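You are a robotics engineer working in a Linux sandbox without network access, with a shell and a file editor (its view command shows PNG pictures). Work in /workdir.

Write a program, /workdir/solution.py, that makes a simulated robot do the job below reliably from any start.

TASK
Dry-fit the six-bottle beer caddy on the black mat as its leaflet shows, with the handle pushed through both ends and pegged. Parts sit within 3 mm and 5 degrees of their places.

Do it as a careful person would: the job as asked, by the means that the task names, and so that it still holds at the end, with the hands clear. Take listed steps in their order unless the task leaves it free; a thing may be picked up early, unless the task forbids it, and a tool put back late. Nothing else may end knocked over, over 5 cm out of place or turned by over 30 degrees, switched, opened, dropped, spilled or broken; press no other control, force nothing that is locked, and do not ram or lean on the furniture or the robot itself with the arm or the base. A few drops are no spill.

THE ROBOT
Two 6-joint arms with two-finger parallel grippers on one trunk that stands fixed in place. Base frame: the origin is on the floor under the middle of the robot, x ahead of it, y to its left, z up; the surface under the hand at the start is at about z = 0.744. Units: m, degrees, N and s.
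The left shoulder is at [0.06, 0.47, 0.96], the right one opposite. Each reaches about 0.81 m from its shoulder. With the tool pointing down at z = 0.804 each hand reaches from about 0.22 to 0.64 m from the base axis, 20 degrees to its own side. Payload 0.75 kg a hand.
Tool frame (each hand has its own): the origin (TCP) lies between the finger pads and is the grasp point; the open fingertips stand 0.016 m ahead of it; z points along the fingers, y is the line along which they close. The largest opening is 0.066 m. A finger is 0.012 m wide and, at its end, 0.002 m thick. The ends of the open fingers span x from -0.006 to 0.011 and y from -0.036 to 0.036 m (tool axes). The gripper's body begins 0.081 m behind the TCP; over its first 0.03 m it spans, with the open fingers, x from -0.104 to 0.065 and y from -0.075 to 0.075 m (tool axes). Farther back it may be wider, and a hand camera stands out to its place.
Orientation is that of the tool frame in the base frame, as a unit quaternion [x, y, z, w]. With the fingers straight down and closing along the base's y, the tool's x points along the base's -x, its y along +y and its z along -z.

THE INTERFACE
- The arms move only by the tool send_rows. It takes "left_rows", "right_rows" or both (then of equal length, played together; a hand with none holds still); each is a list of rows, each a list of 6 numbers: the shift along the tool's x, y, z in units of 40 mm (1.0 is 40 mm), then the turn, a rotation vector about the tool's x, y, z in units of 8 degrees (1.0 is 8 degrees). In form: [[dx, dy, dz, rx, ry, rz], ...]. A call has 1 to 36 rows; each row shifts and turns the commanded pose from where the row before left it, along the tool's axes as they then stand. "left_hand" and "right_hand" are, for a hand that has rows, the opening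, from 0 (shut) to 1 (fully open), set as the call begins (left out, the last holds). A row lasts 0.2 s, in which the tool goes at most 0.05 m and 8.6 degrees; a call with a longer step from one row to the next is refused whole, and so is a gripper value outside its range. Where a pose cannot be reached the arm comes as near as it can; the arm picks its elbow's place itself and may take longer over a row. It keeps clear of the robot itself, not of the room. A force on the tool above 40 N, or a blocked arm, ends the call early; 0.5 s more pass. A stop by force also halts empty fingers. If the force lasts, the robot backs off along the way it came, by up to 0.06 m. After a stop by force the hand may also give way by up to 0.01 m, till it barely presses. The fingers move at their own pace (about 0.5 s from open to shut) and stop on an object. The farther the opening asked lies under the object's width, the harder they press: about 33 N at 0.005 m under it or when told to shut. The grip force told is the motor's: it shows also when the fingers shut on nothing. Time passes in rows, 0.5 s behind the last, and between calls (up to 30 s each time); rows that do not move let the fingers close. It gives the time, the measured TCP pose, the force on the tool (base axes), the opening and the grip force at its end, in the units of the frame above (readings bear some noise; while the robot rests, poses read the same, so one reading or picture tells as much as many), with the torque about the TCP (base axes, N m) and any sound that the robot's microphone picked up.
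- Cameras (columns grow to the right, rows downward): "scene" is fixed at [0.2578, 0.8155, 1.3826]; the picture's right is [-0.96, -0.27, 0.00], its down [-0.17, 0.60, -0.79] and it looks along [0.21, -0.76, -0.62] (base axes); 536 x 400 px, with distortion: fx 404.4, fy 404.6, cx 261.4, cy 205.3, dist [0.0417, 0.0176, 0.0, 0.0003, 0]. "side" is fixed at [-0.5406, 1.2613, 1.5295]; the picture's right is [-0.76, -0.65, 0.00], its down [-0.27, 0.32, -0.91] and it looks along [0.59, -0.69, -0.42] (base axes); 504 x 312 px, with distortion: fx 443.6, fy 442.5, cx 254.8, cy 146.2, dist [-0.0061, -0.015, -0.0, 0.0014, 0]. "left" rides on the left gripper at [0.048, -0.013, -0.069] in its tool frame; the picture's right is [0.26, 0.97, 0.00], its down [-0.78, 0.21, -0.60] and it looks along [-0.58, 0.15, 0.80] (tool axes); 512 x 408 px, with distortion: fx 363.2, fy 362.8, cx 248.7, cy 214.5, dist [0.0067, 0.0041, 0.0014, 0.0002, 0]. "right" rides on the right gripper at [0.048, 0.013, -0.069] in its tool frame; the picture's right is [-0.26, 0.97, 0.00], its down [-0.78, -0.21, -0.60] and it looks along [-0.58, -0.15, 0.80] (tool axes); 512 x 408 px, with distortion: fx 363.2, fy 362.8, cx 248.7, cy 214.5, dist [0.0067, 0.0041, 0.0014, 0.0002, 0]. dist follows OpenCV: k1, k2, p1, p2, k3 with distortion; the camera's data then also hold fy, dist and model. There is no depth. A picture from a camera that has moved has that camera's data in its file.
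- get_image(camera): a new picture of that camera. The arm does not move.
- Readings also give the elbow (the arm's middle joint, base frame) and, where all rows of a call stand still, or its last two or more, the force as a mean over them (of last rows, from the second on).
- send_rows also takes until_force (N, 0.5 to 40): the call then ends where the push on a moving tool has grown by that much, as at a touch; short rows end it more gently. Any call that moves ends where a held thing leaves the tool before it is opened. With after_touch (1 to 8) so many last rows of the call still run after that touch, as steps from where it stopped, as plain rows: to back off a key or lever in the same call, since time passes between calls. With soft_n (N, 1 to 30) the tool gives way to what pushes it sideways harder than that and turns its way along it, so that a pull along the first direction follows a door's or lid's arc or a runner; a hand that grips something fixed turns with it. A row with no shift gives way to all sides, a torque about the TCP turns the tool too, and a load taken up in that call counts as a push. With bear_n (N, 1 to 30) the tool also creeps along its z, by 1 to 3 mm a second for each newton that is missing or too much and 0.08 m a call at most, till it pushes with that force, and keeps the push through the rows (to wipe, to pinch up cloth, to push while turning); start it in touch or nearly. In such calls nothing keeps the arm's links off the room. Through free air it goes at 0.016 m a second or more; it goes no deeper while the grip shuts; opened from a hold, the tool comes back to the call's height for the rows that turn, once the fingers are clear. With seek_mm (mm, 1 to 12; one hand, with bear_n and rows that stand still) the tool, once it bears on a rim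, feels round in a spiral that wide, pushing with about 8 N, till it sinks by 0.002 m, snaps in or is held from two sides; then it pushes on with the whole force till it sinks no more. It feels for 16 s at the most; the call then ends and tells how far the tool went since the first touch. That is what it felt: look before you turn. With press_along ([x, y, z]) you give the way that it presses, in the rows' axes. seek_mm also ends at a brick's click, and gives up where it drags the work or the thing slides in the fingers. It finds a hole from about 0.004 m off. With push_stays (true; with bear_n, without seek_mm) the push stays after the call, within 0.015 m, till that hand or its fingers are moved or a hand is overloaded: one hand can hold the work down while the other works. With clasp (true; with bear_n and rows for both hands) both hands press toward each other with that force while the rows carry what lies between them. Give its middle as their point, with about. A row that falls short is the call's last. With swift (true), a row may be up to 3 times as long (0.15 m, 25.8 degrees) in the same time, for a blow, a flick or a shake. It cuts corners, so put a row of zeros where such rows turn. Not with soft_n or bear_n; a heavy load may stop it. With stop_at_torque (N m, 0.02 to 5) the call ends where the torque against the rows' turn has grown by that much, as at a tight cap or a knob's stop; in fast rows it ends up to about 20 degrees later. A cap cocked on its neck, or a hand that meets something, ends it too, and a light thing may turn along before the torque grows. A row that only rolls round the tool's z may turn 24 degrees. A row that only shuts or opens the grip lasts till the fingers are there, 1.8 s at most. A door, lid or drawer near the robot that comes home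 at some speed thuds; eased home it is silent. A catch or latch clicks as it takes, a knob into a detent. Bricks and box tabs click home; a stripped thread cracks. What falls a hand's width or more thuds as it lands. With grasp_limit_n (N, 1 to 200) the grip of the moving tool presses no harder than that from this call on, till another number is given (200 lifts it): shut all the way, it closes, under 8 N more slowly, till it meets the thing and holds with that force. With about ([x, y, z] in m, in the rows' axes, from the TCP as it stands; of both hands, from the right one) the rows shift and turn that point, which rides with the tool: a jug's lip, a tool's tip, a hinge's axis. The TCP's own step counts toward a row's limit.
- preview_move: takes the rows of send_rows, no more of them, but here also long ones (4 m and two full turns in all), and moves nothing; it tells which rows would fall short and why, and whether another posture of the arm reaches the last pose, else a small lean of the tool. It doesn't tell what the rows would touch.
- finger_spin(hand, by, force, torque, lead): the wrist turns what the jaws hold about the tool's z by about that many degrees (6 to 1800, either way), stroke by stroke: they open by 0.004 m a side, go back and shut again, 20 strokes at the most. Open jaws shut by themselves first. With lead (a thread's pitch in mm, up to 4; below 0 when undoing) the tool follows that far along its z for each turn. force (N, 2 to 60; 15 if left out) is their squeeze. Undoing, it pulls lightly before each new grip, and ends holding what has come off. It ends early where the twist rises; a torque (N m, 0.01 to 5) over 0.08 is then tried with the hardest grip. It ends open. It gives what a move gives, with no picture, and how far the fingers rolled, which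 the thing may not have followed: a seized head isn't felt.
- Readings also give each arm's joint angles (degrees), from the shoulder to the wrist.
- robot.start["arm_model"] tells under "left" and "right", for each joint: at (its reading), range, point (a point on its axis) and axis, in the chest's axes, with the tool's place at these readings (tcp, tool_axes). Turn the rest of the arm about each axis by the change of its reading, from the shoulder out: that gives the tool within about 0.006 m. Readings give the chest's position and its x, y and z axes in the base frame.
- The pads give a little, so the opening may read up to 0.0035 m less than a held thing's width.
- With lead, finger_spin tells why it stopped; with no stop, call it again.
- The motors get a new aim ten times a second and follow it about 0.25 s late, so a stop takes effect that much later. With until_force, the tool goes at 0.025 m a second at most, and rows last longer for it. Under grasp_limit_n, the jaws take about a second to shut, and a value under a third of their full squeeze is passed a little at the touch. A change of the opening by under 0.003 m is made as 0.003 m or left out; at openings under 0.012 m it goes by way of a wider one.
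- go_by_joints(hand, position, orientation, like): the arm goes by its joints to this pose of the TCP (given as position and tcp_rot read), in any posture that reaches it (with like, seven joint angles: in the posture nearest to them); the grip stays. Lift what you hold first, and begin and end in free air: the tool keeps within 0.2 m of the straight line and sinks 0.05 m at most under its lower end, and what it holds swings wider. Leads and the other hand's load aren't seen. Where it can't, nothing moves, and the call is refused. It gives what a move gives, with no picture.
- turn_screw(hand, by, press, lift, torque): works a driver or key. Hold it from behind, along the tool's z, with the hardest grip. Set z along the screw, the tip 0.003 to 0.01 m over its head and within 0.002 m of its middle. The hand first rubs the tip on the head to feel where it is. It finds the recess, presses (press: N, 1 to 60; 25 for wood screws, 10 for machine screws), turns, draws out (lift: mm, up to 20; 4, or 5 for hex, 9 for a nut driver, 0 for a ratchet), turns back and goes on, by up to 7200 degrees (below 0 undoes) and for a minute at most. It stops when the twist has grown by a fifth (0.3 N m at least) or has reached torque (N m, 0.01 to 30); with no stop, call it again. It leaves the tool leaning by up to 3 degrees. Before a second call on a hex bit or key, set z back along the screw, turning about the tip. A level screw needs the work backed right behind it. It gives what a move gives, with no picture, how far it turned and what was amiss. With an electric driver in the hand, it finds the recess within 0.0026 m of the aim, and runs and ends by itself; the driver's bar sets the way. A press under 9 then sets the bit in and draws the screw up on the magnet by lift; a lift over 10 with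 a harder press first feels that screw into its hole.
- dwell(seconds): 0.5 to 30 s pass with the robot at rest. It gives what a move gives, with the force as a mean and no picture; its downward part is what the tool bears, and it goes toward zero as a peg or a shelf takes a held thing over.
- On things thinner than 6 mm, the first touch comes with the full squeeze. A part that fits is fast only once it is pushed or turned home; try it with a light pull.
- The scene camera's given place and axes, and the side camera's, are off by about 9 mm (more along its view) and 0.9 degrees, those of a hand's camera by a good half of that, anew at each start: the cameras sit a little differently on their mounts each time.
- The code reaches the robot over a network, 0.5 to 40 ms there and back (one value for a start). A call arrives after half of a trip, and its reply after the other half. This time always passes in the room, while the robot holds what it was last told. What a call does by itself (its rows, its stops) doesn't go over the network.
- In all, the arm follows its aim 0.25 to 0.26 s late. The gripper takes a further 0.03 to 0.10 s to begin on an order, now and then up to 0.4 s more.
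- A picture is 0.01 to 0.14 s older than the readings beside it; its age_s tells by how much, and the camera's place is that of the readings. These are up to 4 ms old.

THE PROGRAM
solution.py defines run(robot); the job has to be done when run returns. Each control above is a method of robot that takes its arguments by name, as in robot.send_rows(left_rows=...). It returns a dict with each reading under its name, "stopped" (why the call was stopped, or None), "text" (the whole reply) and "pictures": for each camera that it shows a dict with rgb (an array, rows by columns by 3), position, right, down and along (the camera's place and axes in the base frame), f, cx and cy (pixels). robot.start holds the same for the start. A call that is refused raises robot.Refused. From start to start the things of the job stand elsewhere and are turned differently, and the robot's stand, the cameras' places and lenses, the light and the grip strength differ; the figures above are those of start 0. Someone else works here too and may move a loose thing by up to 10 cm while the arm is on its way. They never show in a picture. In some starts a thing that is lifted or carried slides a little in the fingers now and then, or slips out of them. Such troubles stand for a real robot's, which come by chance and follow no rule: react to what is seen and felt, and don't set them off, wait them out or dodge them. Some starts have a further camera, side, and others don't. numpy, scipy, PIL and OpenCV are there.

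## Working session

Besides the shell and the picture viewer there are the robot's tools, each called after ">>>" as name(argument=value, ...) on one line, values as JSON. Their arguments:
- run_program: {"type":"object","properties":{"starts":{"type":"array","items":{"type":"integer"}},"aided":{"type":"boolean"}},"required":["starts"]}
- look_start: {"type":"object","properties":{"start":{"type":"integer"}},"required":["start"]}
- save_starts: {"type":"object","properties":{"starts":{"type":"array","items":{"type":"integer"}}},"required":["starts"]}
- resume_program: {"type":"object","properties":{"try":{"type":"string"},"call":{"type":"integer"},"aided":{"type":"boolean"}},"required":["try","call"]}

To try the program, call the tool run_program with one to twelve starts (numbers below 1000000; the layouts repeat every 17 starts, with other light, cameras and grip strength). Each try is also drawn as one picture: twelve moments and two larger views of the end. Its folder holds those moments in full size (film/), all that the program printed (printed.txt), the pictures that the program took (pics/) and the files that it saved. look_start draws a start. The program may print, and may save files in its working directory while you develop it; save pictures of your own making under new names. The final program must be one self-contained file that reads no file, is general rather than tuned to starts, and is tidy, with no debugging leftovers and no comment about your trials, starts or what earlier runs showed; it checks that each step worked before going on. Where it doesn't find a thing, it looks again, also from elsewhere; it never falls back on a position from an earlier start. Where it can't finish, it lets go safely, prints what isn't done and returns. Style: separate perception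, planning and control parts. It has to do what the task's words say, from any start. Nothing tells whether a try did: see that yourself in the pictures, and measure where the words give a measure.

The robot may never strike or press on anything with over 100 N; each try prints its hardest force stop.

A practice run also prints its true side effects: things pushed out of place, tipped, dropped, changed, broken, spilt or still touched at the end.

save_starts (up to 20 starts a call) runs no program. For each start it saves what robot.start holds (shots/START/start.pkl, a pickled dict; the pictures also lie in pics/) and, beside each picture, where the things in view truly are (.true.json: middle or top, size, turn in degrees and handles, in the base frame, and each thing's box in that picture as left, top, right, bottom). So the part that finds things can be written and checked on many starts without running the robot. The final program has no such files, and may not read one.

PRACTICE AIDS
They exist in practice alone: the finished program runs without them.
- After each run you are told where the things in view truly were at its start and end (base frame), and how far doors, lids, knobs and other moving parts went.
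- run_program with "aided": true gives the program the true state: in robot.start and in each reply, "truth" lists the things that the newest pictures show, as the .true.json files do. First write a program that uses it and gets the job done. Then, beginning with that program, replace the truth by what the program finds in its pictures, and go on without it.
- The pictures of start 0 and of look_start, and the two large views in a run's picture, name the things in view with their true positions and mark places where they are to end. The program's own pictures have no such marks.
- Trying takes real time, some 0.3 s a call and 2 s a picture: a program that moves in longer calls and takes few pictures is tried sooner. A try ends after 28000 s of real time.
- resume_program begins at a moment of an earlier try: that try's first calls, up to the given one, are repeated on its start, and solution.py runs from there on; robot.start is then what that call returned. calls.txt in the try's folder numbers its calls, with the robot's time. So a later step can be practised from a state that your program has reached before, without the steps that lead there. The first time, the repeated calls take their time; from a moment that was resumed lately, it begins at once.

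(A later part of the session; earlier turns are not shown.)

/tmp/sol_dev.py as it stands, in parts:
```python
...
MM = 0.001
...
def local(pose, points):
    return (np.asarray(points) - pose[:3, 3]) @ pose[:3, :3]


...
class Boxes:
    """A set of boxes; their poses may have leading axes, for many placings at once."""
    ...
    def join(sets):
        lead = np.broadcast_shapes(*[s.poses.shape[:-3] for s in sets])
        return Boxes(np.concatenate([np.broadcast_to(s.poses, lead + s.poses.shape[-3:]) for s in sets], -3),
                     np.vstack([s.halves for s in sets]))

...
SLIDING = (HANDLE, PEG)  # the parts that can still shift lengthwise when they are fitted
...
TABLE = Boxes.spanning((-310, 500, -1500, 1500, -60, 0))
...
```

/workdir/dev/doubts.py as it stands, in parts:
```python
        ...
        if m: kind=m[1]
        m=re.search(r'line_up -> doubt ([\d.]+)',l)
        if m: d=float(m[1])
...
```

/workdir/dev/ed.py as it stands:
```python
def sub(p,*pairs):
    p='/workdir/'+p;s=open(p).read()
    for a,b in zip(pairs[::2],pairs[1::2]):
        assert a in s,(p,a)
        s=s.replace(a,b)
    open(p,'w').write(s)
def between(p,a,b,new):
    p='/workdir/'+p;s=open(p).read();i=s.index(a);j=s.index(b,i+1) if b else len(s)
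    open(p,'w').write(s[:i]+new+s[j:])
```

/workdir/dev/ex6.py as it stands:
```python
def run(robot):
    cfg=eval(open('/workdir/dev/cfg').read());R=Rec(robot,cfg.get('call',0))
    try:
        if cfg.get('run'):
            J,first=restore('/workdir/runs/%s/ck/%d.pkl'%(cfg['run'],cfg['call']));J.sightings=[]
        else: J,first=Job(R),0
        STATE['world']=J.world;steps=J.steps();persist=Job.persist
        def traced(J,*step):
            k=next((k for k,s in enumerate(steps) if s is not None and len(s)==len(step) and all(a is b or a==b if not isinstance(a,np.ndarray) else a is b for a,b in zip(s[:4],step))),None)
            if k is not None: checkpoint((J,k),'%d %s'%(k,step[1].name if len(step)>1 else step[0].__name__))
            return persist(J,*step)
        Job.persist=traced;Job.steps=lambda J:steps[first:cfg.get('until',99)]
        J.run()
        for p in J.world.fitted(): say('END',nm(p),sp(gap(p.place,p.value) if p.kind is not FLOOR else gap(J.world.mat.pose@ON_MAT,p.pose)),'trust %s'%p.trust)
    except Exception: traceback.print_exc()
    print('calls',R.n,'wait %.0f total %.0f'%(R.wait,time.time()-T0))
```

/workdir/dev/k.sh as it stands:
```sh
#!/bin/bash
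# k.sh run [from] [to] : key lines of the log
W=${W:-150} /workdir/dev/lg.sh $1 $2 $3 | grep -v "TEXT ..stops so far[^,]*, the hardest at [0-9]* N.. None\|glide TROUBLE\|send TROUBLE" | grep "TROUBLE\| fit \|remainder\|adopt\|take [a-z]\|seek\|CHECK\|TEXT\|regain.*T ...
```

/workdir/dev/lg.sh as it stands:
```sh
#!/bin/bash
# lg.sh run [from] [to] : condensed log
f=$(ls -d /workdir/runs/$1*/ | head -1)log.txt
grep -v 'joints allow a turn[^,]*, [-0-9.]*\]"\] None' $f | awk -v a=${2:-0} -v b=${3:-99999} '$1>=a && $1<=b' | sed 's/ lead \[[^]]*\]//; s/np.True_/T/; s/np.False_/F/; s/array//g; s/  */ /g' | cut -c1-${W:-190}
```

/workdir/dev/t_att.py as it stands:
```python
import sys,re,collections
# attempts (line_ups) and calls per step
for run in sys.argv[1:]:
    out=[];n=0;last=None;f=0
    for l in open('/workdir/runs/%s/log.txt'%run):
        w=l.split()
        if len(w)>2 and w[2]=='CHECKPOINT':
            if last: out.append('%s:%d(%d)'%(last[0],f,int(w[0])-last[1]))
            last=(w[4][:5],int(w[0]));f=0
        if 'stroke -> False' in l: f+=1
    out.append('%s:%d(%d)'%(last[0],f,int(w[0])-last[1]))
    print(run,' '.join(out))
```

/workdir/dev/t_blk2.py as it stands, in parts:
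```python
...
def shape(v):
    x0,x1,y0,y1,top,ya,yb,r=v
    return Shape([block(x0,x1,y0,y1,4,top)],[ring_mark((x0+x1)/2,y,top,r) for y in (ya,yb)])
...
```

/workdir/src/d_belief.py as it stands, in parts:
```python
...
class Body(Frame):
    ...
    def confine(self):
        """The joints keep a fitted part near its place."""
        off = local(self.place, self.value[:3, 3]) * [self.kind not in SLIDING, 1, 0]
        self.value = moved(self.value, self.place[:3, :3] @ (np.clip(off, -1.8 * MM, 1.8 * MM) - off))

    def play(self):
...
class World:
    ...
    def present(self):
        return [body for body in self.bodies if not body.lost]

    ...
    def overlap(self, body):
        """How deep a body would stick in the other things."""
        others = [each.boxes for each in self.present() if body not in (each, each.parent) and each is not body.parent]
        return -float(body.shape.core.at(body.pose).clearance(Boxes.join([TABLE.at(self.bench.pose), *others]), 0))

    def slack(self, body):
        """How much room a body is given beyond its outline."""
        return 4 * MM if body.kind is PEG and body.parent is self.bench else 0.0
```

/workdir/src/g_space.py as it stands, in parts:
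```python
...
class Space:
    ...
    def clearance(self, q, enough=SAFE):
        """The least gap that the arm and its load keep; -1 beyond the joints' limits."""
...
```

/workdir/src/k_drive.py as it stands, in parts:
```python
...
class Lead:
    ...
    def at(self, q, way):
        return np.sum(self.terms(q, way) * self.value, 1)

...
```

```bash
cd /workdir && grep -n "overlap(" src/*; W=250 dev/lg.sh 052_start183 720 727; cat src/l_crew.py src/j_look.py
```

```text
src/d_belief.py:349:    def overlap(self, body):
src/e_track.py:228:        if self.lay(frames) and (body.place is not None or held or self.world.overlap(body) < 4 * MM):
src/l_crew.py:118:        if self.world.overlap(part) > 5 * MM + self.world.slack(part):
 720 893 glide -> right err [-0.9 -0.8 -2.4] 0.2 F [ 7. 13. -10.] w 13.4
 720 893 plan -> [('right', 3.2)]
 720 893 fit peg0 fitting 1.0 right c[ 1. -0. 23.] tilt 68 head 10 q[ 46. 19. 97. -89. 33. 103.] cost 3.2
 721 895 travel -> 4 corners q[ 49. 16. 102. -111. 43. 120.] right err [ 0.8 -0.7 -1.3] 0.3 F [1. 1. 5.] w 13.4
 721 895 line_up 
 721 896 best -> left promise 7.90
 722 896 travel -> 2 corners q[ 20. -23. 108. 0. 80. 20.] left err [-0.1 0. 0.2] 0.0 F [-1. -0. -5.] w 66.0
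 723 897 look -> left floor0 221/0.55 end_panel1 64/0.21 pale_slat1 65/0.52 | inhand [-1.4 -0. 0.6 0. -0.2 -0. ]
 723 898 best -> left promise 6.45
 724 901 travel -> 2 corners q[ 45. 40. 41. 9. 38. -160.] left err [-1.5 -1.1 0.5] 0.4 F [-19. 16. -6.] w 66.0
 725 902 look -> left floor0 60/0.19 end_panel0 747/0.43 short_divider0 179/0.68 red_slat1 232/0.47 pale_slat1 198/0.50 pale_slat3 140/0.38 top_rail0 80/0.65 top_rail1 553/0.50 handle0 232/0.61 peg0 180/0.65 | inhand [-1.1 0. -0.5 -0.2 -7.5 0.2]
 725 902 line_up TROUBLE the handle has shifted
 725 902 back_out 
 726 903 glide -> right err [-0.8 1.1 -1.1] 0.5 F [1. 1. 5.] w 13.4
 726 903 fit TROUBLE the handle has shifted
 726 903 recover 
 727 903 look -> right peg0 437/0.79 | inhand [-0.7 -0.1 0.4 -0.5 -7.1 -0.9]
 727 903 adopt -> ('handle0', T, ([ 0.9, 0.8, -2.1, -1.6, 1.4, -0.1]))
 727 906 plan -> [('right', 3.2)]
 727 906 fit peg0 fitting 1.0 right c[-0. 1. 23.] tilt 75 head 56 q[ 25. 18. 102. 111. 32. -125.] cost 3.2


# ---------------------------------------------------------------- control: both arms and the cameras

class Crew:
    """Takes pictures and moves the arms, keeping each out of the other's way."""

    RESTS = np.array([20, -22, 108, 0, 80, 20]) * DEG

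    def __init__(self, robot, world):
        self.robot, self.world = robot, world
        self.drives = {hand: Drive(robot, world, hand) for hand in world.hands.values()}

    def look(self, name, recent=None):
        sighting = Sighting(self.world, name, Picture(self.robot.get_image(camera=name)["pictures"][name]))
        sighting.absorb()
        if name in HANDS:
            sighting.review(recent)
        return sighting

    def space(self, hand, opening=None, others=None):
        part = self.world.held(hand)
        return Space(self.world, hand, opening, part and (part, part.value), others=others)

    def sweep(self, hand, tools, opening=None):
        """The room that an arm and its load take in some tool poses."""
        part = self.world.held(hand)
        return ([Space.arm_of(hand, q, opening) for q in hand.linkage.joints(tools)]
                + ([part.shape.boxes.at(tool @ part.value).grown(8 * MM) for tool in tools] if part else []))

    def rest(self, hand):
        if norm(hand.q - self.RESTS) > 0.1:
            space = self.space(hand)
            self.drives[hand].travel(space, space.route(hand.q, self.RESTS))

    def go(self, hand, q, opening=None, further=()):
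        """Brings an arm to joint angles. The other, if it is idle, first makes room for that and for further tool poses."""
        other = self.world.other(hand)
        room = self.sweep(hand, np.array([hand.linkage.tool(q), *further]), opening)
        if not self.world.held(other) and Space.arm_of(other).clearance(Boxes.join(room), 0.02) < 0.01:
            self.rest(other)
        space = self.space(hand, opening and max(opening, hand.opening))
        try:
            corners = space.explore(hand.q, q, space.SAFE, 150)
        except NoWay:
            if not self.world.held(other):
                self.rest(other)
            space = self.space(hand, opening and max(opening, hand.opening))
            corners = space.route(hand.q, q)
        self.drives[hand].travel(space, corners, opening)

    def watching_opening(self, watcher):
        return watcher.opening if self.world.held(watcher) else FULL_OPEN

    def post(self, watcher, question, others=(), used=()):
        """The posture from which an arm answers a question best, clear of further boxes."""
        opening, watcher.opening = watcher.opening, self.watching_opening(watcher)
        try:
            space = self.space(watcher, others=[Space.arm_of(self.world.other(watcher)), *others])
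            return Lookout(self.world, watcher, used).best(space, question)[0]
        finally:
            watcher.opening = opening

    def stand(self, watcher, q):
        if norm(watcher.q - q) > DEG or watcher.opening < self.watching_opening(watcher) - 5 * MM:
            self.go(watcher, q, None if self.world.held(watcher) else FULL_OPEN)

    def ask(self, watcher, question):
        self.stand(watcher, self.post(watcher, question))
        self.look(watcher.name, question.frame)

    def inspect(self, part, used=()):
        """Looks closely, with an idle hand, at where a part is thought to be."""
        at = part.pose @ frame(place=part.shape.middle)
        for watcher in sorted(self.world.idle(), key=lambda hand: norm(hand.linkage.shoulder - at[:3, 3])):
            with suppress(NoWay):
                with doubting(self.world, part):
                    q = self.post(watcher, Question(self.world, part, (part.parent, at, spread(1, np.inf))), used=used)
                self.stand(watcher, q)
                return self.look(watcher.name, part)
        raise NoWay(f"the {part.kind.name} cannot be looked at")


class Search:
    """Makes sure that the loose parts are where they are thought to be, and finds those that are not."""

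    def __init__(self, crew, sightings=()):
        self.crew, self.world, self.sightings = crew, crew.world, list(sightings)

    def check(self, part):
        used = []
        while not part.lost and abs(part.sureness) < 1 and len(used) < 3:
            part.trust = np.maximum(part.trust, 0)
            self.sightings.append(self.crew.inspect(part, used))
            used.append(self.world.cameras[self.sightings[-1].name].pose[:3, 3])
        if part.trust[0] < 1 or part.sureness < 0:
            self.world.lose(part)
        else:
            part.trust = np.maximum(part.trust, 1)

    def sweep(self, unseen):
        views = [(*Lookout(self.world, hand).widest(self.crew.space(hand, FULL_OPEN), unseen), hand) for hand in self.world.idle()]
        _, q, hand = max(views, key=lambda view: view[0])
        self.crew.stand(hand, q)
        return self.crew.look(hand.name)

    def confirm(self, part, pose, trust):
        """Supposes that a lost part is at a pose, and tells whether close looks bear that out."""
        part.reset(pose, spread(1.5, 3 if part.kind is PEG else 1))
        part.lost, part.trust[:] = False, (trust, 0)
        for place in self.world.vacant(part.kind):
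            if part.may_slide and self.world.adopt(part, place):  # there the joints tell how it lies along its length
                break
        try:
            self.check(part)
        except NoWay:
            self.world.lose(part)
        if self.world.overlap(part) > 5 * MM + self.world.slack(part):
            self.world.lose(part)
        return not part.lost

    def hunt(self, part):
        """Follows the best guess until two cameras from different sides bear it out. Tells whether the part is found."""
        if all(sighting.name in HANDS for sighting in self.sightings):
            self.sightings += [self.crew.look(name) for name in self.world.cameras if name not in HANDS]
        near, small = part.pose[:3, 3], part.kind is PEG
        unseen, struck, refuted, used, best = Unseen(self.world, near), 0, [], [], (0, 0, None)
        for _ in range(14):
            for sighting in self.sightings[struck:]:
                unseen.strike(sighting)
                sighting.picture.shed()
            struck = len(self.sightings)
            pose, score, witnesses, deniers = Finder(self.world, self.sightings, refuted, None if small else near).guess(part)
            sights = unit(np.reshape(witnesses, (-1, 3)) - pose[:3, 3])
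            if norm(pose[:3, 3] - part.pose[:3, 3]) > 0.03:
                used = []
            if deniers < 2 and np.min(sights @ sights.T, initial=1) < np.cos(15 * DEG):
                if self.confirm(part, pose, small):
                    return True
            elif deniers < 2 and score > 20 and len(used) < 3:
                best = max(best, (len(witnesses), score, pose), key=lambda guess: guess[:2])
                part.reset(pose, spread(3, 3))
                with suppress(NoWay):
                    self.sightings.append(self.crew.inspect(part, used + witnesses))
                    used.append(self.world.cameras[self.sightings[-1].name].pose[:3, 3])
                    continue
            refuted += [pose[:3, 3]] if score > 20 else []
            self.sightings.append(self.sweep(unseen))
        return best[0] > 0 and self.confirm(part, best[2], small)

    def seek(self, part):
        """A part that has slipped has most likely fallen back to where it rested."""
        last, rest, part.rest = part.pose, part.rest, None
        if rest is None or not self.confirm(part, self.world.bench.pose @ rest, 0):
            part.reset(last, spread(3, 3))
            if not self.hunt(part):
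                part.reset(last, spread(3, 3))
        part.sought = part.lost

    def run(self, parts):
        self.world.searching = True
        try:
            for part in parts:
                self.check(part)
            for part in sorted(parts, key=lambda each: -each.shape.radius):
                if part.lost:
                    self.seek(part)
        finally:
            self.world.searching = False


# ---------------------------------------------------------------- planning: where to look from

class Question:
    """How a frame stands against others. Each term is another frame, a pose, and the tolerance in its axes."""

    def __init__(self, world, frame_, *terms):
        self.world, self.frame, self.terms = world, frame_, terms
        self.point = terms[0][1][:3, 3]
        roots = [each.root for each in (frame_, *[term[0] for term in terms]) if isinstance(each, Body)]
        self.bodies = [body for body in world.present() if body.root in roots and norm(body.pose[:3, 3] - self.point) < 0.35]

    def doubt(self, cov=None):
        """What is open of the answer, as a share of the tolerance."""
        rows = np.vstack([self.frame.against(other, at) / tolerance[:, None] for other, at, tolerance in self.terms])
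        variances = np.sum(rows @ (self.world.belief.cov if cov is None else cov) * rows, 1)
        return np.sum(variances ** 2) ** 0.25


@contextmanager
def supposing(world, hand, q):
    """Lets the world be, for a while, as if the arm stood at these joint angles."""
    saved, read = world.belief.save(), hand.parent.read
    hand.move(hand.reading_for(q))
    try:
        yield
    finally:
        world.belief.restore(saved)
        hand.parent.read = read


@contextmanager
def doubting(world, part):
    """Lets the world be, for a while, as if a part were only roughly known."""
    saved, lost, part.lost = world.belief.save(), part.lost, False
    part.disturb(spread(4, 4))
    try:
        yield
    finally:
        world.belief.restore(saved)
        part.lost = lost


class Lookout:
    """Finds the posture from which a hand's camera tells the most."""

    def __init__(self, world, hand, used=()):
        """used: places of cameras whose lines of sight are to be avoided."""
        self.world, self.hand, self.camera, self.used = world, hand, world.cameras[hand.name], used
        self.rng = np.random.default_rng()

    def eyes(self, point, ranges, number=8000):
        """Camera poses all around a point that look at it."""
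        sights = unit(self.rng.normal(size=(number, 3)))
        sights[:, 2] = 0.1 - np.abs(sights[:, 2])
        along = unit(sights + self.rng.normal(0, 0.12, (number, 3)))
        right = unit(np.cross(along, self.rng.normal(size=(number, 3))))
        return frame(np.stack([right, np.cross(along, right), along], 2), point - sights * self.rng.uniform(*ranges, (number, 1)))

    def postures(self, space, eyes, point, count):
        """Free postures for some of the camera poses, rather those that are near the point and have it in plain sight."""
        q = self.hand.linkage.joints(eyes @ inv(self.camera.value))
        fresh = np.all([unit(eyes[:, :3, 3] - point) @ unit(place - point) < np.cos(28 * DEG) for place in self.used], 0)
        rows = np.flatnonzero((self.hand.linkage.leeway(q) > 4 * DEG) & fresh)[:1200]
        rows = rows[space.clearance(q[rows]) >= 0.8 * space.SAFE]
        screens = Boxes.join([Space.arm_of(self.world.other(self.hand), margin=0), *[body.boxes for body in self.world.present()]])
        places = eyes[rows, :3, 3]
        ends = point + 0.02 * unit(places - point)
        hidden = [screens.entry(place, end[None])[0] < 1 for place, end in zip(places[:300], ends)]
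        costs = (space.length(self.hand.q, q[rows]) * 0.5 + 4 * norm(places - point) + self.rng.exponential(0.4, len(rows)))[:300]
        return q[rows[np.argsort(costs + 0.7 * np.array(hidden))[:count]]]

    def promise(self, question):
        """The doubt that a picture from the present posture would leave."""
        sighting = Sighting(self.world, self.hand.name, self.world.pictures[self.hand.name])
        seen = sighting.stretches(question.bodies, spacing=24, margin=15)
        if len(seen) < 3:
            return question.doubt()
        return question.doubt(self.world.belief.narrowed(seen.rows, sighting.worth(seen, 0.7)))

    def best(self, space, question):
        """The best posture for a question, and the doubt that it leaves."""
        may_stay = space.clearance(self.hand.q) >= 0.6 * space.SAFE and not self.used
        found = [(np.log(self.promise(question)), self.hand.q)] if may_stay else []
        eyes = self.eyes(question.point, (0.13, 0.38))
        for count in (20, 12):
            for q in self.postures(space, eyes, question.point, count):
                effort = 0.1 + 0.15 * space.length(self.hand.q, q)
                with supposing(self.world, self.hand, q):
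                    found.append((np.log(self.promise(question)) + effort, q))
            if not found:
                raise NoWay("there is no place to look from")
            found.sort(key=lambda each: each[0])
            steps = self.rng.normal(size=(150, 6)) * spread(25, 8)
            eyes = self.hand.linkage.tool(found[0][1]) @ self.camera.value @ frame(Rotation.from_rotvec(steps[:, 3:]).as_matrix(), steps[:, :3])
        return found[0][1], np.exp(found[0][0])

    def widest(self, space, unseen):
        """The posture that shows the most of what has not been seen yet, and how much that is."""
        found = [(0, self.hand.q)]
        for point in self.rng.choice(unseen.points, 6, p=unseen.odds / unseen.odds.sum()):
            for q in self.postures(space, self.eyes(point, (0.25, 0.42), 1500), point, 5):
                shown = unseen.shown(self.world.pictures[self.hand.name], self.hand.linkage.tool(q) @ self.camera.value, self.hand, q)
                found.append((unseen.odds @ shown / (1 + 0.3 * space.length(self.hand.q, q)), q))
        return max(found, key=lambda each: each[0])


class Unseen:
    """The spots of the bench where a lost part may still be."""

    def __init__(self, world, last):
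        self.world = world
        x, y = grid(np.arange(-0.3, 0.17, 0.03), np.arange(-0.43, 0.6, 0.03))
        above = apply(world.bench.pose, np.c_[x, y, np.full(len(x), 0.4)])
        self.things = Boxes.join([TABLE.at(world.bench.pose), *[body.boxes for body in world.present()]])
        drops = np.array([min(self.things.entry(point, point[None] - 0.5 * EZ)[0], 0.8) for point in above])
        self.points = above - np.outer(0.5 * drops - 10 * MM, EZ)
        self.odds = 1 + 8 * np.exp(-0.5 * (norm((self.points - last)[:, :2]) / 0.1) ** 2)

    def shown(self, picture, eye, hand, q):
        """Which spots a hand's camera has in plain sight."""
        points = local(eye, self.points)
        screens = Boxes.join([self.things, *[FINGERS[side].boxes.at(hand.linkage.tool(q) @ shift(y=side * FULL_OPEN / 2)) for side in FINGERS]])
        near = picture.inside(picture.project(points), 15) & (points[:, 2] > 0.05) & (norm(points) < 0.55)
        near[near] = np.isinf(screens.entry(eye[:3, 3], self.points[near]))
        return near

    def strike(self, sighting):
        if sighting.name in HANDS:
            eye, hand = self.world.bench.pose @ sighting.eye, self.world.hands[sighting.name]
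            q = hand.linkage.joints(eye @ inv(sighting.camera.value))
            self.odds[self.shown(sighting.picture, eye, hand, q)] *= 0.15
```

```bash
cd /workdir && for r in runs/047_* runs/052_*; do a=$(grep "CHECKPOINT 16" $r/log.txt | awk '{print $1}'); [ -z "$a" ] && continue; echo "== $r"; W=140 dev/lg.sh $(basename $r) $a 9999 | grep "fit peg\|promise\|line_up ->\|stroke -> F\|TROUB" | sed 's/^ *\([0-9]*\) *[0-9]* */\1 /; s/best -> \(.\)[a-z]* promise /\1/; s/line_up -> doubt /D/; s/fitting //; s/q\[.*//' | tr '\n' ';' | cut -c1-600; echo; done
```

```text
== runs/047_start159
715 fit peg0 0.6 right c[ 1. 1. 21.] tilt 61 head 86 ;716 l2.56;721 l1.88;732 D1.26;751 fit peg1 1.0 left c[ 0. -0. 19.] tilt 60 head -63 ;752 r4.53;760 D1.56;771 l0.64;774 l0.89;775 r0.78;785 l0.45;788 D1.31;793 l1.07;794 r0.88;807 r0.39;812 D1.30;817 l1.21;821 r0.65;

== runs/047_start172
719 fit peg0 0.6 right c[-0. -0. 19.] tilt 60 head 86 ;720 l3.16;725 l1.77;734 D1.25;753 fit peg1 1.0 left c[ 1. -1. 23.] tilt 53 head -64 ;754 r3.33;762 D1.58;773 l0.74;776 l1.11;778 r1.16;

== runs/047_start174
697 fit peg0 0.1 right c[ 0. -0. 19.] tilt 68 head 86 ;698 l2.22;704 l1.54;707 D1.24;725 fit peg1 1.0 left c[ 0. -0. 21.] tilt 67 head -64 ;726 r3.27;739 D1.15;750 l1.39;753 r0.65;

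== runs/047_start175
656 fit peg0 0.6 right c[ 0. -0. 19.] tilt 60 head 86 ;657 l2.74;667 D1.81;685 fit peg1 1.0 left c[ 1. -1. 20.] tilt 68 head -64 ;686 r4.92;706 D1.74;717 l0.99;720 r0.59;730 l0.36;733 D1.27;738 l0.75;739 r0.62;

== runs/047_start178
732 fit peg0 1.0 left c[ 0. 0. 20.] tilt 90 head -35 ;735 r4.22;751 D2.07;770 fit peg1 1.0 left c[-0. 0. 21.] tilt 68 head -65 ;771 r3.76;777 r2.11;784 D1.64;795 l1.13;798 r0.87;

== runs/052_start179
876 fit peg0 0.6 right c[ 0. -0. 20.] tilt 60 head 85 ;877 l3.72;891 D1.82;909 fit peg1 1.0 left c[-0. -0. 21.] tilt 67 head -65 ;910 r4.32;922 D2.36;933 l1.24;936 r1.03;

== runs/052_start182
635 fit peg0 0.1 right c[-0. -0. 19.] tilt 67 head 87 ;636 l2.66;644 D2.01;662 fit peg1 1.0 left c[-0. -0. 20.] tilt 45 head -18 ;663 r5.14;674 D1.50;685 l0.59;688 l1.03;689 r0.69;

== runs/052_start183
720 fit peg0 1.0 right c[ 1. -0. 23.] tilt 68 head 10 ;721 l7.90;723 l6.45;725 line_up TROUBLE the handle has shifted;726 fit TROUBLE the handle has shifted;727 fit peg0 1.0 right c[-0. 1. 23.] tilt 75 head 56 ;728 l3.89;730 line_up TROUBLE the handle has shifted;731 fit TROUBLE the handle has shifted;732 fit peg0 1.0 right c[-1. 0. 23.] tilt 75 head 86 ;733 l2.83;735 line_up TROUBLE the handle has shifted;736 fit TROUBLE the handle has shifted;737 fit peg0 1.0 right c[-1. -0. 23.] tilt 76 head 86 ;738 l2.35;740 line_up TROUBLE the handle has shifted;741 fit TROUBLE the handle has shifted;742 

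== runs/052_start184
708 fit peg0 1.0 left c[-0. -0. 19.] tilt 68 head -72 ;710 r3.23;724 D2.14;743 fit peg1 1.0 left c[ 0. -1. 18.] tilt 53 head -87 ;744 r3.62;749 D1.13;760 l1.26;763 r0.64;774 r0.56;780 D1.30;785 l1.12;788 r0.97;

== runs/052_start185
626 fit peg0 0.6 right c[ 0. -0. 20.] tilt 60 head 86 ;627 l3.95;633 l2.00;644 D1.57;662 fit peg1 1.0 left c[ 0. -0. 22.] tilt 68 head -64 ;663 r4.91;673 D1.57;684 l1.31;687 r0.79;
```

```bash
cd /workdir && python3 - <<'E'
exec(open('dev/ed.py').read())
between('src/d_belief.py','    def overlap(self, body):','    def slack(self, body):','''    def possible(self, part, leeway):
        """Whether a part can be where it is thought to be, without sinking into its joints or into other things."""
        if part is self.floor or isinstance(part.parent, Hand):
            return True
        if part.place is not None:
            return part.value[2, 3] > part.place[2, 3] - 2.8 * MM
        others = [each.boxes for each in self.present() if each is not part]
        return part.shape.core.at(part.pose).clearance(Boxes.join([TABLE.at(self.bench.pose), *others]), 0) > -leeway

''')
sub('src/e_track.py','(body.place is not None or held or self.world.overlap(body) < 4 * MM)','self.world.possible(body, 4 * MM)')
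sub('src/l_crew.py','if self.world.overlap(part) > 5 * MM + self.world.slack(part):','if not self.world.possible(part, 5 * MM + self.world.slack(part)):')
sub('src/d_belief.py','''        off = local(self.place, self.value[:3, 3]) * [self.kind not in SLIDING, 1, 0]
''','''        off = local(self.place, self.value[:3, 3])
        off = off * [self.kind not in SLIDING, 1, off[2] < 0]
''')
E
grep -n "overlap" dev/*.py | head; echo "dict()" > dev/cfg; python3 build.py dev/trace.py dev/ex6.py
```

```text
dev/t_ov.py:6:    print(run,[(p.kind.name[:6],round(W.overlap(p)/MM,1)) for p in W.parts() if not p.lost])
3630 lines
```

>>> run_program(starts=[181,189,190,191,192,193])

```text
start 181: the program ran to its end; ended at 1355 s after 768 calls; force stops 0; side effects: none; picture: runs/058_start181/film.png
truly, at the start (base frame, m): caddy floor middle [0.552, -0.102, 0.751], turned -90.0 degrees; end panel middle [0.505, -0.432, 0.874], turned 0.0 degrees; pale slat middle [0.419, 0.295, 0.763], turned 0.0 degrees; red slat middle [0.419, 0.127, 0.763], turned 0.0 degrees; pale slat middle [0.419, 0.211, 0.763], turned 0.0 degrees; top rail middle [0.35, -0.102, 0.757], turned -90.0 degrees; short divider middle [0.505, -0.307, 0.781], turned 0.0 degrees; handle peg middle [0.6, 0.2, 0.77], turned -99.0 degrees; end panel middle [0.505, -0.496, 0.874], turned 0.0 degrees; pale slat middle [0.419, 0.253, 0.763], turned 0.0 degrees; red slat middle [0.419, 0.085, 0.763], turned 0.0 degrees; pale slat middle [0.419, 0.169, 0.763], turned 0.0 degrees; top rail middle [0.409, -0.102, 0.757], turned -93.0 degrees; short divider middle [0.505, -0.367, 0.781], turned 0.0 degrees; handle peg middle [0.477, 0.065, 0.765], turned -130.0 degrees; long divider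 middle [0.335, -0.393, 0.786], turned -90.0 degrees
truly, at the end (base frame, m): caddy floor middle [0.551, -0.103, 0.751], turned -93.0 degrees; end panel middle [0.544, -0.215, 0.872], turned -3.0 degrees; pale slat middle [0.475, -0.098, 0.837], turned 87.0 degrees; red slat middle [0.627, -0.107, 0.811], turned 87.0 degrees; pale slat middle [0.475, -0.098, 0.785], turned 87.0 degrees; top rail middle [0.466, -0.098, 0.855], turned -93.0 degrees; short divider middle [0.549, -0.138, 0.795], turned -3.0 degrees; handle peg middle [0.558, 0.023, 0.984], turned -62.0 degrees; end panel middle [0.557, 0.009, 0.872], turned 177.0 degrees; pale slat middle [0.627, -0.107, 0.837], turned 87.0 degrees; red slat middle [0.475, -0.098, 0.811], turned 87.0 degrees; pale slat middle [0.627, -0.108, 0.785], turned 87.0 degrees; top rail middle [0.635, -0.108, 0.855], turned -93.0 degrees; short divider middle [0.554, -0.066, 0.795], turned -4.0 degrees; handle peg middle [0.544, -0.23, 0.984], turned 60.0 degrees; long divider middle [0.551, -0.102, 0.792], turned 87.0 degrees
Trouble: the pale slat is not where it was
The caddy is assembled.
calls 768 wait 666 total 952

start 189: the program ran to its end; ended at 1316 s after 738 calls; force stops 0; side effects: none; picture: runs/058_start189/film.png
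truly, at the start (base frame, m): caddy floor middle [0.552, -0.002, 0.751], turned -90.0 degrees; end panel middle [0.505, -0.332, 0.874], turned 0.0 degrees; pale slat middle [0.419, 0.395, 0.763], turned 0.0 degrees; red slat middle [0.419, 0.227, 0.763], turned 0.0 degrees; pale slat middle [0.419, 0.311, 0.763], turned 0.0 degrees; top rail middle [0.35, -0.002, 0.757], turned -90.0 degrees; short divider middle [0.505, -0.207, 0.781], turned 0.0 degrees; handle peg middle [0.466, 0.426, 0.766], turned 120.0 degrees; end panel middle [0.505, -0.395, 0.874], turned 0.0 degrees; pale slat middle [0.419, 0.353, 0.763], turned 0.0 degrees; red slat middle [0.419, 0.185, 0.763], turned 0.0 degrees; pale slat middle [0.419, 0.269, 0.763], turned 0.0 degrees; top rail middle [0.413, -0.002, 0.757], turned -88.0 degrees; short divider middle [0.505, -0.267, 0.781], turned 0.0 degrees; handle peg middle [0.676, 0.163, 0.766], turned -28.0 degrees; long divider middle [0.335, -0.292, 0.786], turned -90.0 degrees
truly, at the end (base frame, m): caddy floor middle [0.551, -0.001, 0.751], turned -94.0 degrees; end panel middle [0.544, -0.112, 0.872], turned -4.0 degrees; pale slat middle [0.475, 0.005, 0.837], turned -94.0 degrees; red slat middle [0.475, 0.005, 0.811], turned 86.0 degrees; pale slat middle [0.475, 0.005, 0.785], turned 86.0 degrees; top rail middle [0.467, 0.005, 0.855], turned -94.0 degrees; short divider middle [0.549, -0.036, 0.795], turned -4.0 degrees; handle peg middle [0.543, -0.129, 0.984], turned -159.0 degrees; end panel middle [0.558, 0.111, 0.872], turned 176.0 degrees; pale slat middle [0.627, -0.005, 0.837], turned -94.0 degrees; red slat middle [0.627, -0.005, 0.811], turned 86.0 degrees; pale slat middle [0.627, -0.006, 0.785], turned 86.0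 degrees; top rail middle [0.635, -0.006, 0.855], turned -94.0 degrees; short divider middle [0.554, 0.035, 0.795], turned -4.0 degrees; handle peg middle [0.559, 0.126, 0.984], turned -44.0 degrees; long divider middle [0.551, 0.0, 0.792], turned 86.0 degrees
The caddy is assembled.
calls 738 wait 622 total 940

start 190: the program ran to its end; ended at 1318 s after 718 calls; force stops 0; side effects: none; picture: runs/058_start190/film.png
truly, at the start (base frame, m): caddy floor middle [0.545, 0.001, 0.751], turned -89.0 degrees; end panel middle [0.505, -0.332, 0.874], turned 0.0 degrees; pale slat middle [0.419, 0.395, 0.763], turned 0.0 degrees; red slat middle [0.421, 0.227, 0.763], turned 0.0 degrees; pale slat middle [0.419, 0.311, 0.763], turned 0.0 degrees; top rail middle [0.35, -0.002, 0.757], turned -90.0 degrees; short divider middle [0.505, -0.207, 0.781], turned 0.0 degrees; handle peg middle [0.658, 0.246, 0.766], turned 27.0 degrees; end panel middle [0.505, -0.396, 0.874], turned 0.0 degrees; pale slat middle [0.419, 0.353, 0.763], turned 0.0 degrees; red slat middle [0.419, 0.185, 0.763], turned 0.0 degrees; pale slat middle [0.419, 0.269, 0.763], turned 0.0 degrees; top rail middle [0.412, -0.002, 0.757], turned -90.0 degrees; short divider middle [0.505, -0.267, 0.781], turned 0.0 degrees; handle peg middle [0.657, 0.293, 0.766], turned -161.0 degrees; long divider middle [0.335, -0.293, 0.786], turned -90.0 degrees
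truly, at the end (base frame, m): caddy floor middle [0.55, -0.002, 0.751], turned -94.0 degrees; end panel middle [0.542, -0.114, 0.872], turned -4.0 degrees; pale slat middle [0.474, 0.004, 0.837], turned 86.0 degrees; red slat middle [0.474, 0.004, 0.811], turned 86.0 degrees; pale slat middle [0.473, 0.004, 0.785], turned 86.0 degrees; top rail middle [0.465, 0.004, 0.855], turned -94.0 degrees; short divider middle [0.547, -0.038, 0.795], turned -4.0 degrees; handle peg middle [0.559, 0.124, 0.984], turned 26.0 degrees; end panel middle [0.557, 0.11, 0.872], turned 176.0 degrees; pale slat middle [0.625, -0.007, 0.837], turned -94.0 degrees; red slat middle [0.625, -0.007, 0.811], turned 86.0 degrees; pale slat middle [0.625, -0.007, 0.785], turned 86.0 degrees; top rail middle [0.634, -0.008, 0.855], turned -94.0 degrees; short divider middle [0.552, 0.034, 0.795], turned -4.0 degrees; handle peg middle [0.541, -0.13, 0.984], turned -85.0 degrees; long divider middle [0.55, -0.001, 0.792], turned 86.0 degrees
Trouble: the top rail slipped out of the left hand
The caddy is assembled.
calls 718 wait 602 total 913

start 191: the program ran to its end; ended at 4017 s after 1519 calls; force stops 0; side effects: none; picture: runs/058_start191/film.png
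truly, at the start (base frame, m): caddy floor middle [0.552, -0.002, 0.751], turned -90.0 degrees; end panel middle [0.505, -0.332, 0.874], turned 0.0 degrees; pale slat middle [0.419, 0.395, 0.763], turned 0.0 degrees; red slat middle [0.419, 0.226, 0.763], turned 0.0 degrees; pale slat middle [0.419, 0.311, 0.763], turned 0.0 degrees; top rail middle [0.35, -0.002, 0.757], turned -90.0 degrees; short divider middle [0.505, -0.207, 0.781], turned 0.0 degrees; handle peg middle [0.567, 0.271, 0.772], turned -176.0 degrees; end panel middle [0.505, -0.396, 0.874], turned 0.0 degrees; pale slat middle [0.419, 0.353, 0.763], turned 0.0 degrees; red slat middle [0.419, 0.185, 0.763], turned 0.0 degrees; pale slat middle [0.419, 0.269, 0.763], turned 0.0 degrees; top rail middle [0.412, -0.002, 0.757], turned -90.0 degrees; short divider middle [0.505, -0.267, 0.781], turned 0.0 degrees; handle peg middle [0.59, 0.177, 0.77], turned 119.0 degrees; long divider middle [0.335, -0.293, 0.786], turned -90.0 degrees
truly, at the end (base frame, m): caddy floor middle [0.554, -0.001, 0.751], turned -94.0 degrees; end panel middle [0.546, -0.112, 0.872], turned -4.0 degrees; pale slat middle [0.629, -0.006, 0.837], turned 86.0 degrees; red slat middle [0.478, 0.005, 0.837], turned -94.0 degrees; pale slat middle [0.478, 0.005, 0.785], turned 86.0 degrees; top rail middle [0.35, -0.002, 0.757], turned -90.0 degrees; short divider middle [0.552, -0.037, 0.795], turned -4.0 degrees; handle peg middle [0.567, 0.271, 0.772], turned -176.0 degrees; end panel middle [0.562, 0.111, 0.872], turned 176.0 degrees; pale slat middle [0.478, 0.005, 0.811], turned 86.0 degrees; red slat middle [0.629, -0.006, 0.811], turned 86.0 degrees; pale slat middle [0.629, -0.006, 0.785], turned 86.0 degrees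; top rail middle [0.412, -0.002, 0.757], turned -90.0 degrees; short divider middle [0.557, 0.035, 0.795], turned -3.0 degrees; handle peg middle [0.59, 0.177, 0.77], turned 119.0 degrees; long divider middle [0.554, -0.001, 0.792], turned 86.0 degrees
Trouble: the pale slat has shifted too far in the fingers
Trouble: the pale slat does not sit in its place
Trouble: the pale slat does not go in
Trouble: the pale slat does not go in
Trouble: the red slat does not go in
Trouble: the red slat does not go in
Trouble: the red slat has shifted too far in the fingers
Trouble: no pale slat was found
Trouble: the pale slat is not where it was
Trouble: no pale slat was found
Trouble: no pale slat was found
Trouble: no pale slat was found
Trouble: no pale slat was found
Trouble: no pale slat was found
Trouble: no pale slat was found
Trouble: no pale slat was found
Trouble: no pale slat was found
Trouble: no pale slat was found
Trouble: no pale slat was found
Trouble: no pale slat was found
Trouble: no pale slat was found
Giving up: too many tries have failed
Not done: one pale slat is not fitted; one top rail is not fitted; one top rail is not fitted; one handle is not fitted; one peg is not fitted; one peg is not fitted
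calls 1519 wait 1438 total 3263

start 192: the program ran to its end; ended at 1313 s after 715 calls; force stops 0; side effects: none; picture: runs/058_start192/film.png
truly, at the start (base frame, m): caddy floor middle [0.551, 0.001, 0.751], turned -87.0 degrees; end panel middle [0.505, -0.332, 0.874], turned 0.0 degrees; pale slat middle [0.644, 0.365, 0.753], turned -91.0 degrees; red slat middle [0.419, 0.226, 0.763], turned 0.0 degrees; pale slat middle [0.419, 0.311, 0.763], turned 0.0 degrees; top rail middle [0.35, -0.002, 0.757], turned -90.0 degrees; short divider middle [0.505, -0.207, 0.781], turned 0.0 degrees; handle peg middle [0.569, 0.306, 0.77], turned -54.0 degrees; end panel middle [0.505, -0.396, 0.874], turned 0.0 degrees; pale slat middle [0.419, 0.353, 0.763], turned 0.0 degrees; red slat middle [0.419, 0.185, 0.763], turned 0.0 degrees; pale slat middle [0.419, 0.269, 0.763], turned 0.0 degrees; top rail middle [0.412, -0.002, 0.757], turned -90.0 degrees; short divider middle [0.505, -0.267, 0.781], turned 0.0 degrees; handle peg middle [0.545, 0.386, 0.77], turned -37.0 degrees; long divider middle [0.335, -0.293, 0.786], turned -90.0 degrees
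truly, at the end (base frame, m): caddy floor middle [0.552, -0.002, 0.751], turned -94.0 degrees; end panel middle [0.544, -0.114, 0.872], turned -4.0 degrees; pale slat middle [0.476, 0.004, 0.837], turned -94.0 degrees; red slat middle [0.476, 0.004, 0.811], turned 86.0 degrees; pale slat middle [0.475, 0.004, 0.785], turned 86.0 degrees; top rail middle [0.467, 0.004, 0.855], turned -94.0 degrees; short divider middle [0.55, -0.038, 0.795], turned -4.0 degrees; handle peg middle [0.56, 0.125, 0.984], turned -37.0 degrees; end panel middle [0.559, 0.11, 0.872], turned 176.0 degrees; pale slat middle [0.627, -0.007, 0.837], turned 86.0 degrees; red slat middle [0.628, -0.007, 0.811], turned 86.0 degrees; pale slat middle [0.627, -0.007, 0.785], turned 86.0 degrees; top rail middle [0.636, -0.008, 0.855], turned -94.0 degrees; short divider middle [0.555, 0.034, 0.795], turned -4.0 degrees; handle peg middle [0.543, -0.128, 0.984], turned 6.0 degrees; long divider middle [0.552, -0.001, 0.792], turned 86.0 degrees
The caddy is assembled.
calls 715 wait 594 total 906

start 193: the program ran to its end; ended at 1366 s after 798 calls; force stops 0; side effects: none; picture: runs/058_start193/film.png
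truly, at the start (base frame, m): caddy floor middle [0.552, -0.002, 0.751], turned -90.0 degrees; end panel middle [0.505, -0.332, 0.874], turned 0.0 degrees; pale slat middle [0.419, 0.395, 0.763], turned 0.0 degrees; red slat middle [0.419, 0.226, 0.763], turned 0.0 degrees; pale slat middle [0.4, 0.437, 0.753], turned 172.0 degrees; top rail middle [0.35, -0.002, 0.757], turned -90.0 degrees; short divider middle [0.505, -0.207, 0.781], turned 0.0 degrees; handle peg middle [0.627, 0.246, 0.766], turned 103.0 degrees; end panel middle [0.505, -0.396, 0.874], turned 0.0 degrees; pale slat middle [0.419, 0.353, 0.763], turned 0.0 degrees; red slat middle [0.419, 0.185, 0.763], turned 0.0 degrees; pale slat middle [0.419, 0.269, 0.763], turned 0.0 degrees; top rail middle [0.412, -0.002, 0.757], turned -90.0 degrees; short divider middle [0.505, -0.267, 0.781], turned 0.0 degrees; handle peg middle [0.567, 0.216, 0.772], turned -151.0 degrees; long divider middle [0.335, -0.293, 0.786], turned -90.0 degrees
truly, at the end (base frame, m): caddy floor middle [0.552, -0.002, 0.751], turned -93.0 degrees; end panel middle [0.546, -0.114, 0.872], turned -3.0 degrees; pale slat middle [0.477, 0.003, 0.837], turned 87.0 degrees; red slat middle [0.476, 0.003, 0.811], turned 87.0 degrees; pale slat middle [0.476, 0.002, 0.785], turned -93.0 degrees; top rail middle [0.468, 0.003, 0.856], turned -93.0 degrees; short divider middle [0.551, -0.038, 0.795], turned -3.0 degrees; handle peg middle [0.56, 0.125, 0.985], turned 34.0 degrees; end panel middle [0.558, 0.11, 0.872], turned 177.0 degrees; pale slat middle [0.628, -0.006, 0.837], turned 87.0 degrees; red slat middle [0.628, -0.006, 0.811], turned 87.0 degrees; pale slat middle [0.628, -0.007, 0.785], turned 87.0 degrees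; top rail middle [0.637, -0.007, 0.856], turned -93.0 degrees; short divider middle [0.555, 0.034, 0.795], turned 177.0 degrees; handle peg middle [0.545, -0.129, 0.984], turned 56.0 degrees; long divider middle [0.552, -0.002, 0.792], turned -93.0 degrees
Trouble: the top rail does not go in
The caddy is assembled.
calls 798 wait 665 total 988
```

```bash
cd /workdir && python3 dev/t_att.py $(ls runs | grep ^058)
```

```text
058_start181 surve:0(14) set_f:0(54) end:0(23) end:0(41) long:0(24) short:0(35) short:0(35) pale:0(36) pale:0(34) red:0(32) red:0(33) pale:1(69) pale:0(32) top:0(38) top:0(37) handl:1(129) peg:1(56) peg:0(40) centr:0(6)
058_start189 surve:0(16) set_f:0(48) end:0(24) end:0(37) long:1(64) short:0(32) short:0(47) pale:0(32) pale:0(28) red:0(30) red:0(31) pale:0(29) pale:0(23) top:1(48) top:0(39) handl:1(121) peg:0(43) peg:0(40) centr:0(6)
058_start190 surve:0(14) set_f:0(81) end:0(23) end:1(41) long:0(24) short:0(33) short:0(45) pale:0(30) pale:0(25) red:0(39) red:0(23) pale:0(29) pale:0(25) top:0(34) top:0(52) handl:0(88) peg:0(47) peg:0(35) centr:0(30)
058_start191 surve:0(14) set_f:0(35) end:0(26) end:0(38) long:0(37) short:0(32) short:1(51) pale:0(28) pale:11(419) red:0(35) red:10(179) pale:0(68) pale:0(557)
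058_start192 surve:0(15) set_f:0(67) end:0(24) end:0(33) long:0(24) short:1(43) short:0(49) pale:1(57) pale:0(27) red:0(35) red:0(24) pale:0(28) pale:0(24) top:2(59) top:0(33) handl:0(86) peg:0(46) peg:0(35) centr:0(6)
058_start193 surve:0(10) set_f:0(66) end:0(21) end:0(35) long:0(31) short:0(41) short:0(51) pale:0(39) pale:0(33) red:0(35) red:0(23) pale:0(29) pale:0(18) top:4(142) top:0(32) handl:0(99) peg:0(48) peg:0(39) centr:0(6)
```

```bash
cd /workdir && grep CHECKPOINT runs/058_start191/log.txt; a=$(grep "CHECKPOINT 8" runs/058_start191/log.txt | awk '{print $1}'); W=170 dev/k.sh 058_start191 $a $((a+200))
```

```text
   0     4 CHECKPOINT 0 survey 0
  14    53 CHECKPOINT 1 set_floor 14
  49    80 CHECKPOINT 2 end panel 49
  75   111 CHECKPOINT 3 end panel 75
 113   151 CHECKPOINT 4 long divider 113
 150   183 CHECKPOINT 5 short divider 150
 182   216 CHECKPOINT 6 short divider 182
 233   266 CHECKPOINT 7 pale slat 233
 261   297 CHECKPOINT 8 pale slat 261
 680  1003 CHECKPOINT 9 red slat 680
 715  1033 CHECKPOINT 10 red slat 715
 894  1234 CHECKPOINT 11 pale slat 894
 962  1390 CHECKPOINT 12 pale slat 962
261 fit -> (([-0.5, -0.3, 0. , -0.3, 0.1, 0.2]), 'floor', ([ 0.1, -0.1, 0.6, 0.2, 0.1, -3.6]))
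261 adopt -> ('pale_slat0', T, ([-0.5, -0.3, 0. , -0.3, 0.1, 0.2]))
261 CHECKPOINT 8 pale slat 261
261 take pale_slat1 left c[0. 0. 7.] tilt 23 head 179 q[ 20. 40. 89. 7. 73. -164.] cost 2.4
269 fit pale_slat1 f1.5 left c[-0. -0. 7.] tilt 22 head -94 q[ 43. 58. 43. 19. 65. -57.] cost 4.9
281 rem 22.6 a 2.7 off [ 1.1 1. 10.8 -0.3 -6.2 0.8]
284 line_up TROUBLE the pale slat has shifted too far in the fingers
288 fit TROUBLE the pale slat has shifted too far in the fingers
291 seek pale_slat1
297 adopt -> ('pale_slat1', F, ([-1.1, 2.7, -3. , 0.6, -2.5, -2.1]))
297 adopt -> ('pale_slat1', F, ([ -1.1, 2.7, -55. , 0.6, -2.5, -2.1]))
298 regain -> ('top_rail0', True)
300 regain -> ('pale_slat1', True)
338 seek -> (True, '[473. 7. 914.] x[-0.06 -1. 0.03] z[-0.02 0.03 1. ]')
338 take pale_slat2 left c[-18. 0. 7.] tilt 8 head 2 q[ 20. 21. 123. -6. 30. -155.] cost 0.5
348 take pale_slat2 right c[18. 0. -7.] tilt 79 head 86 q[ 44. 19. 95. 100. 42. 57.] cost 5.1
356 fit pale_slat2 f1.5 right c[18. 0. -7.] tilt 30 head 86 q[ 43. 55. 51. 25. 54. -54.] cost 4.6
364 rem 4.8 a 3.2 off [ 0.7 0.2 -3.8 -0.7 4.5 -1.2]
368 rem 9.1 a 2.6 off [ 0.2 -1.2 6.9 -0.9 -1.1 -0.9]
370 rem 8.5 a 2.0 off [ 0.1 -0.8 6.6 -1.4 -1. -0.8]
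372 rem 8.1 a 2.1 off [-0.5 -0.7 6.3 -1.7 -0.9 -0.8]
382 rem 12.4 a 5.6 off [-1. 3.8 2. 0.5 -5.3 0.8]
393 rem 2.3 a 3.6 off [ 0.7 2.9 1.2 -0.3 0.6 -0.3]
397 rem 4.2 a 1.8 off [-1.3 1. 3.4 -0.5 0.4 0.1]
399 rem 4.1 a 1.8 off [-1.3 1.1 3.1 -0.9 0.5 0. ]
401 rem 4.0 a 1.9 off [-1.3 1.1 3. -1.3 0.5 0.1]
403 rem 3.9 a 2.1 off [-1.4 1.2 3. -1.8 0.5 -0. ]
406 regain -> ('end_panel1', True)
407 fit -> (([-1.9, 0.8, 24.4, -2.2, -0.1, -0.1]), 'floor', ([-1.4, 0.6, 0.6, 0.3, 0.1, -4.2]))
407 adopt -> ('pale_slat2', F, ([-1.9, 0.8, 24.4, -2.2, -0.1, -0.1]))
410 seek pale_slat1
445 seek -> (True, '[473. 7. 914.] x[-0.06 -1. 0.03] z[-0.02 0.03 1. ]')
445 adopt -> ('pale_slat2', F, ([-0.7, 0.3, 25.5, -2.3, 0. , 0.1]))
445 take pale_slat2 right c[0. 0. 7.] tilt 23 head 91 q[ 43. 58. 43. 18. 65. -48.] cost 1.9
```

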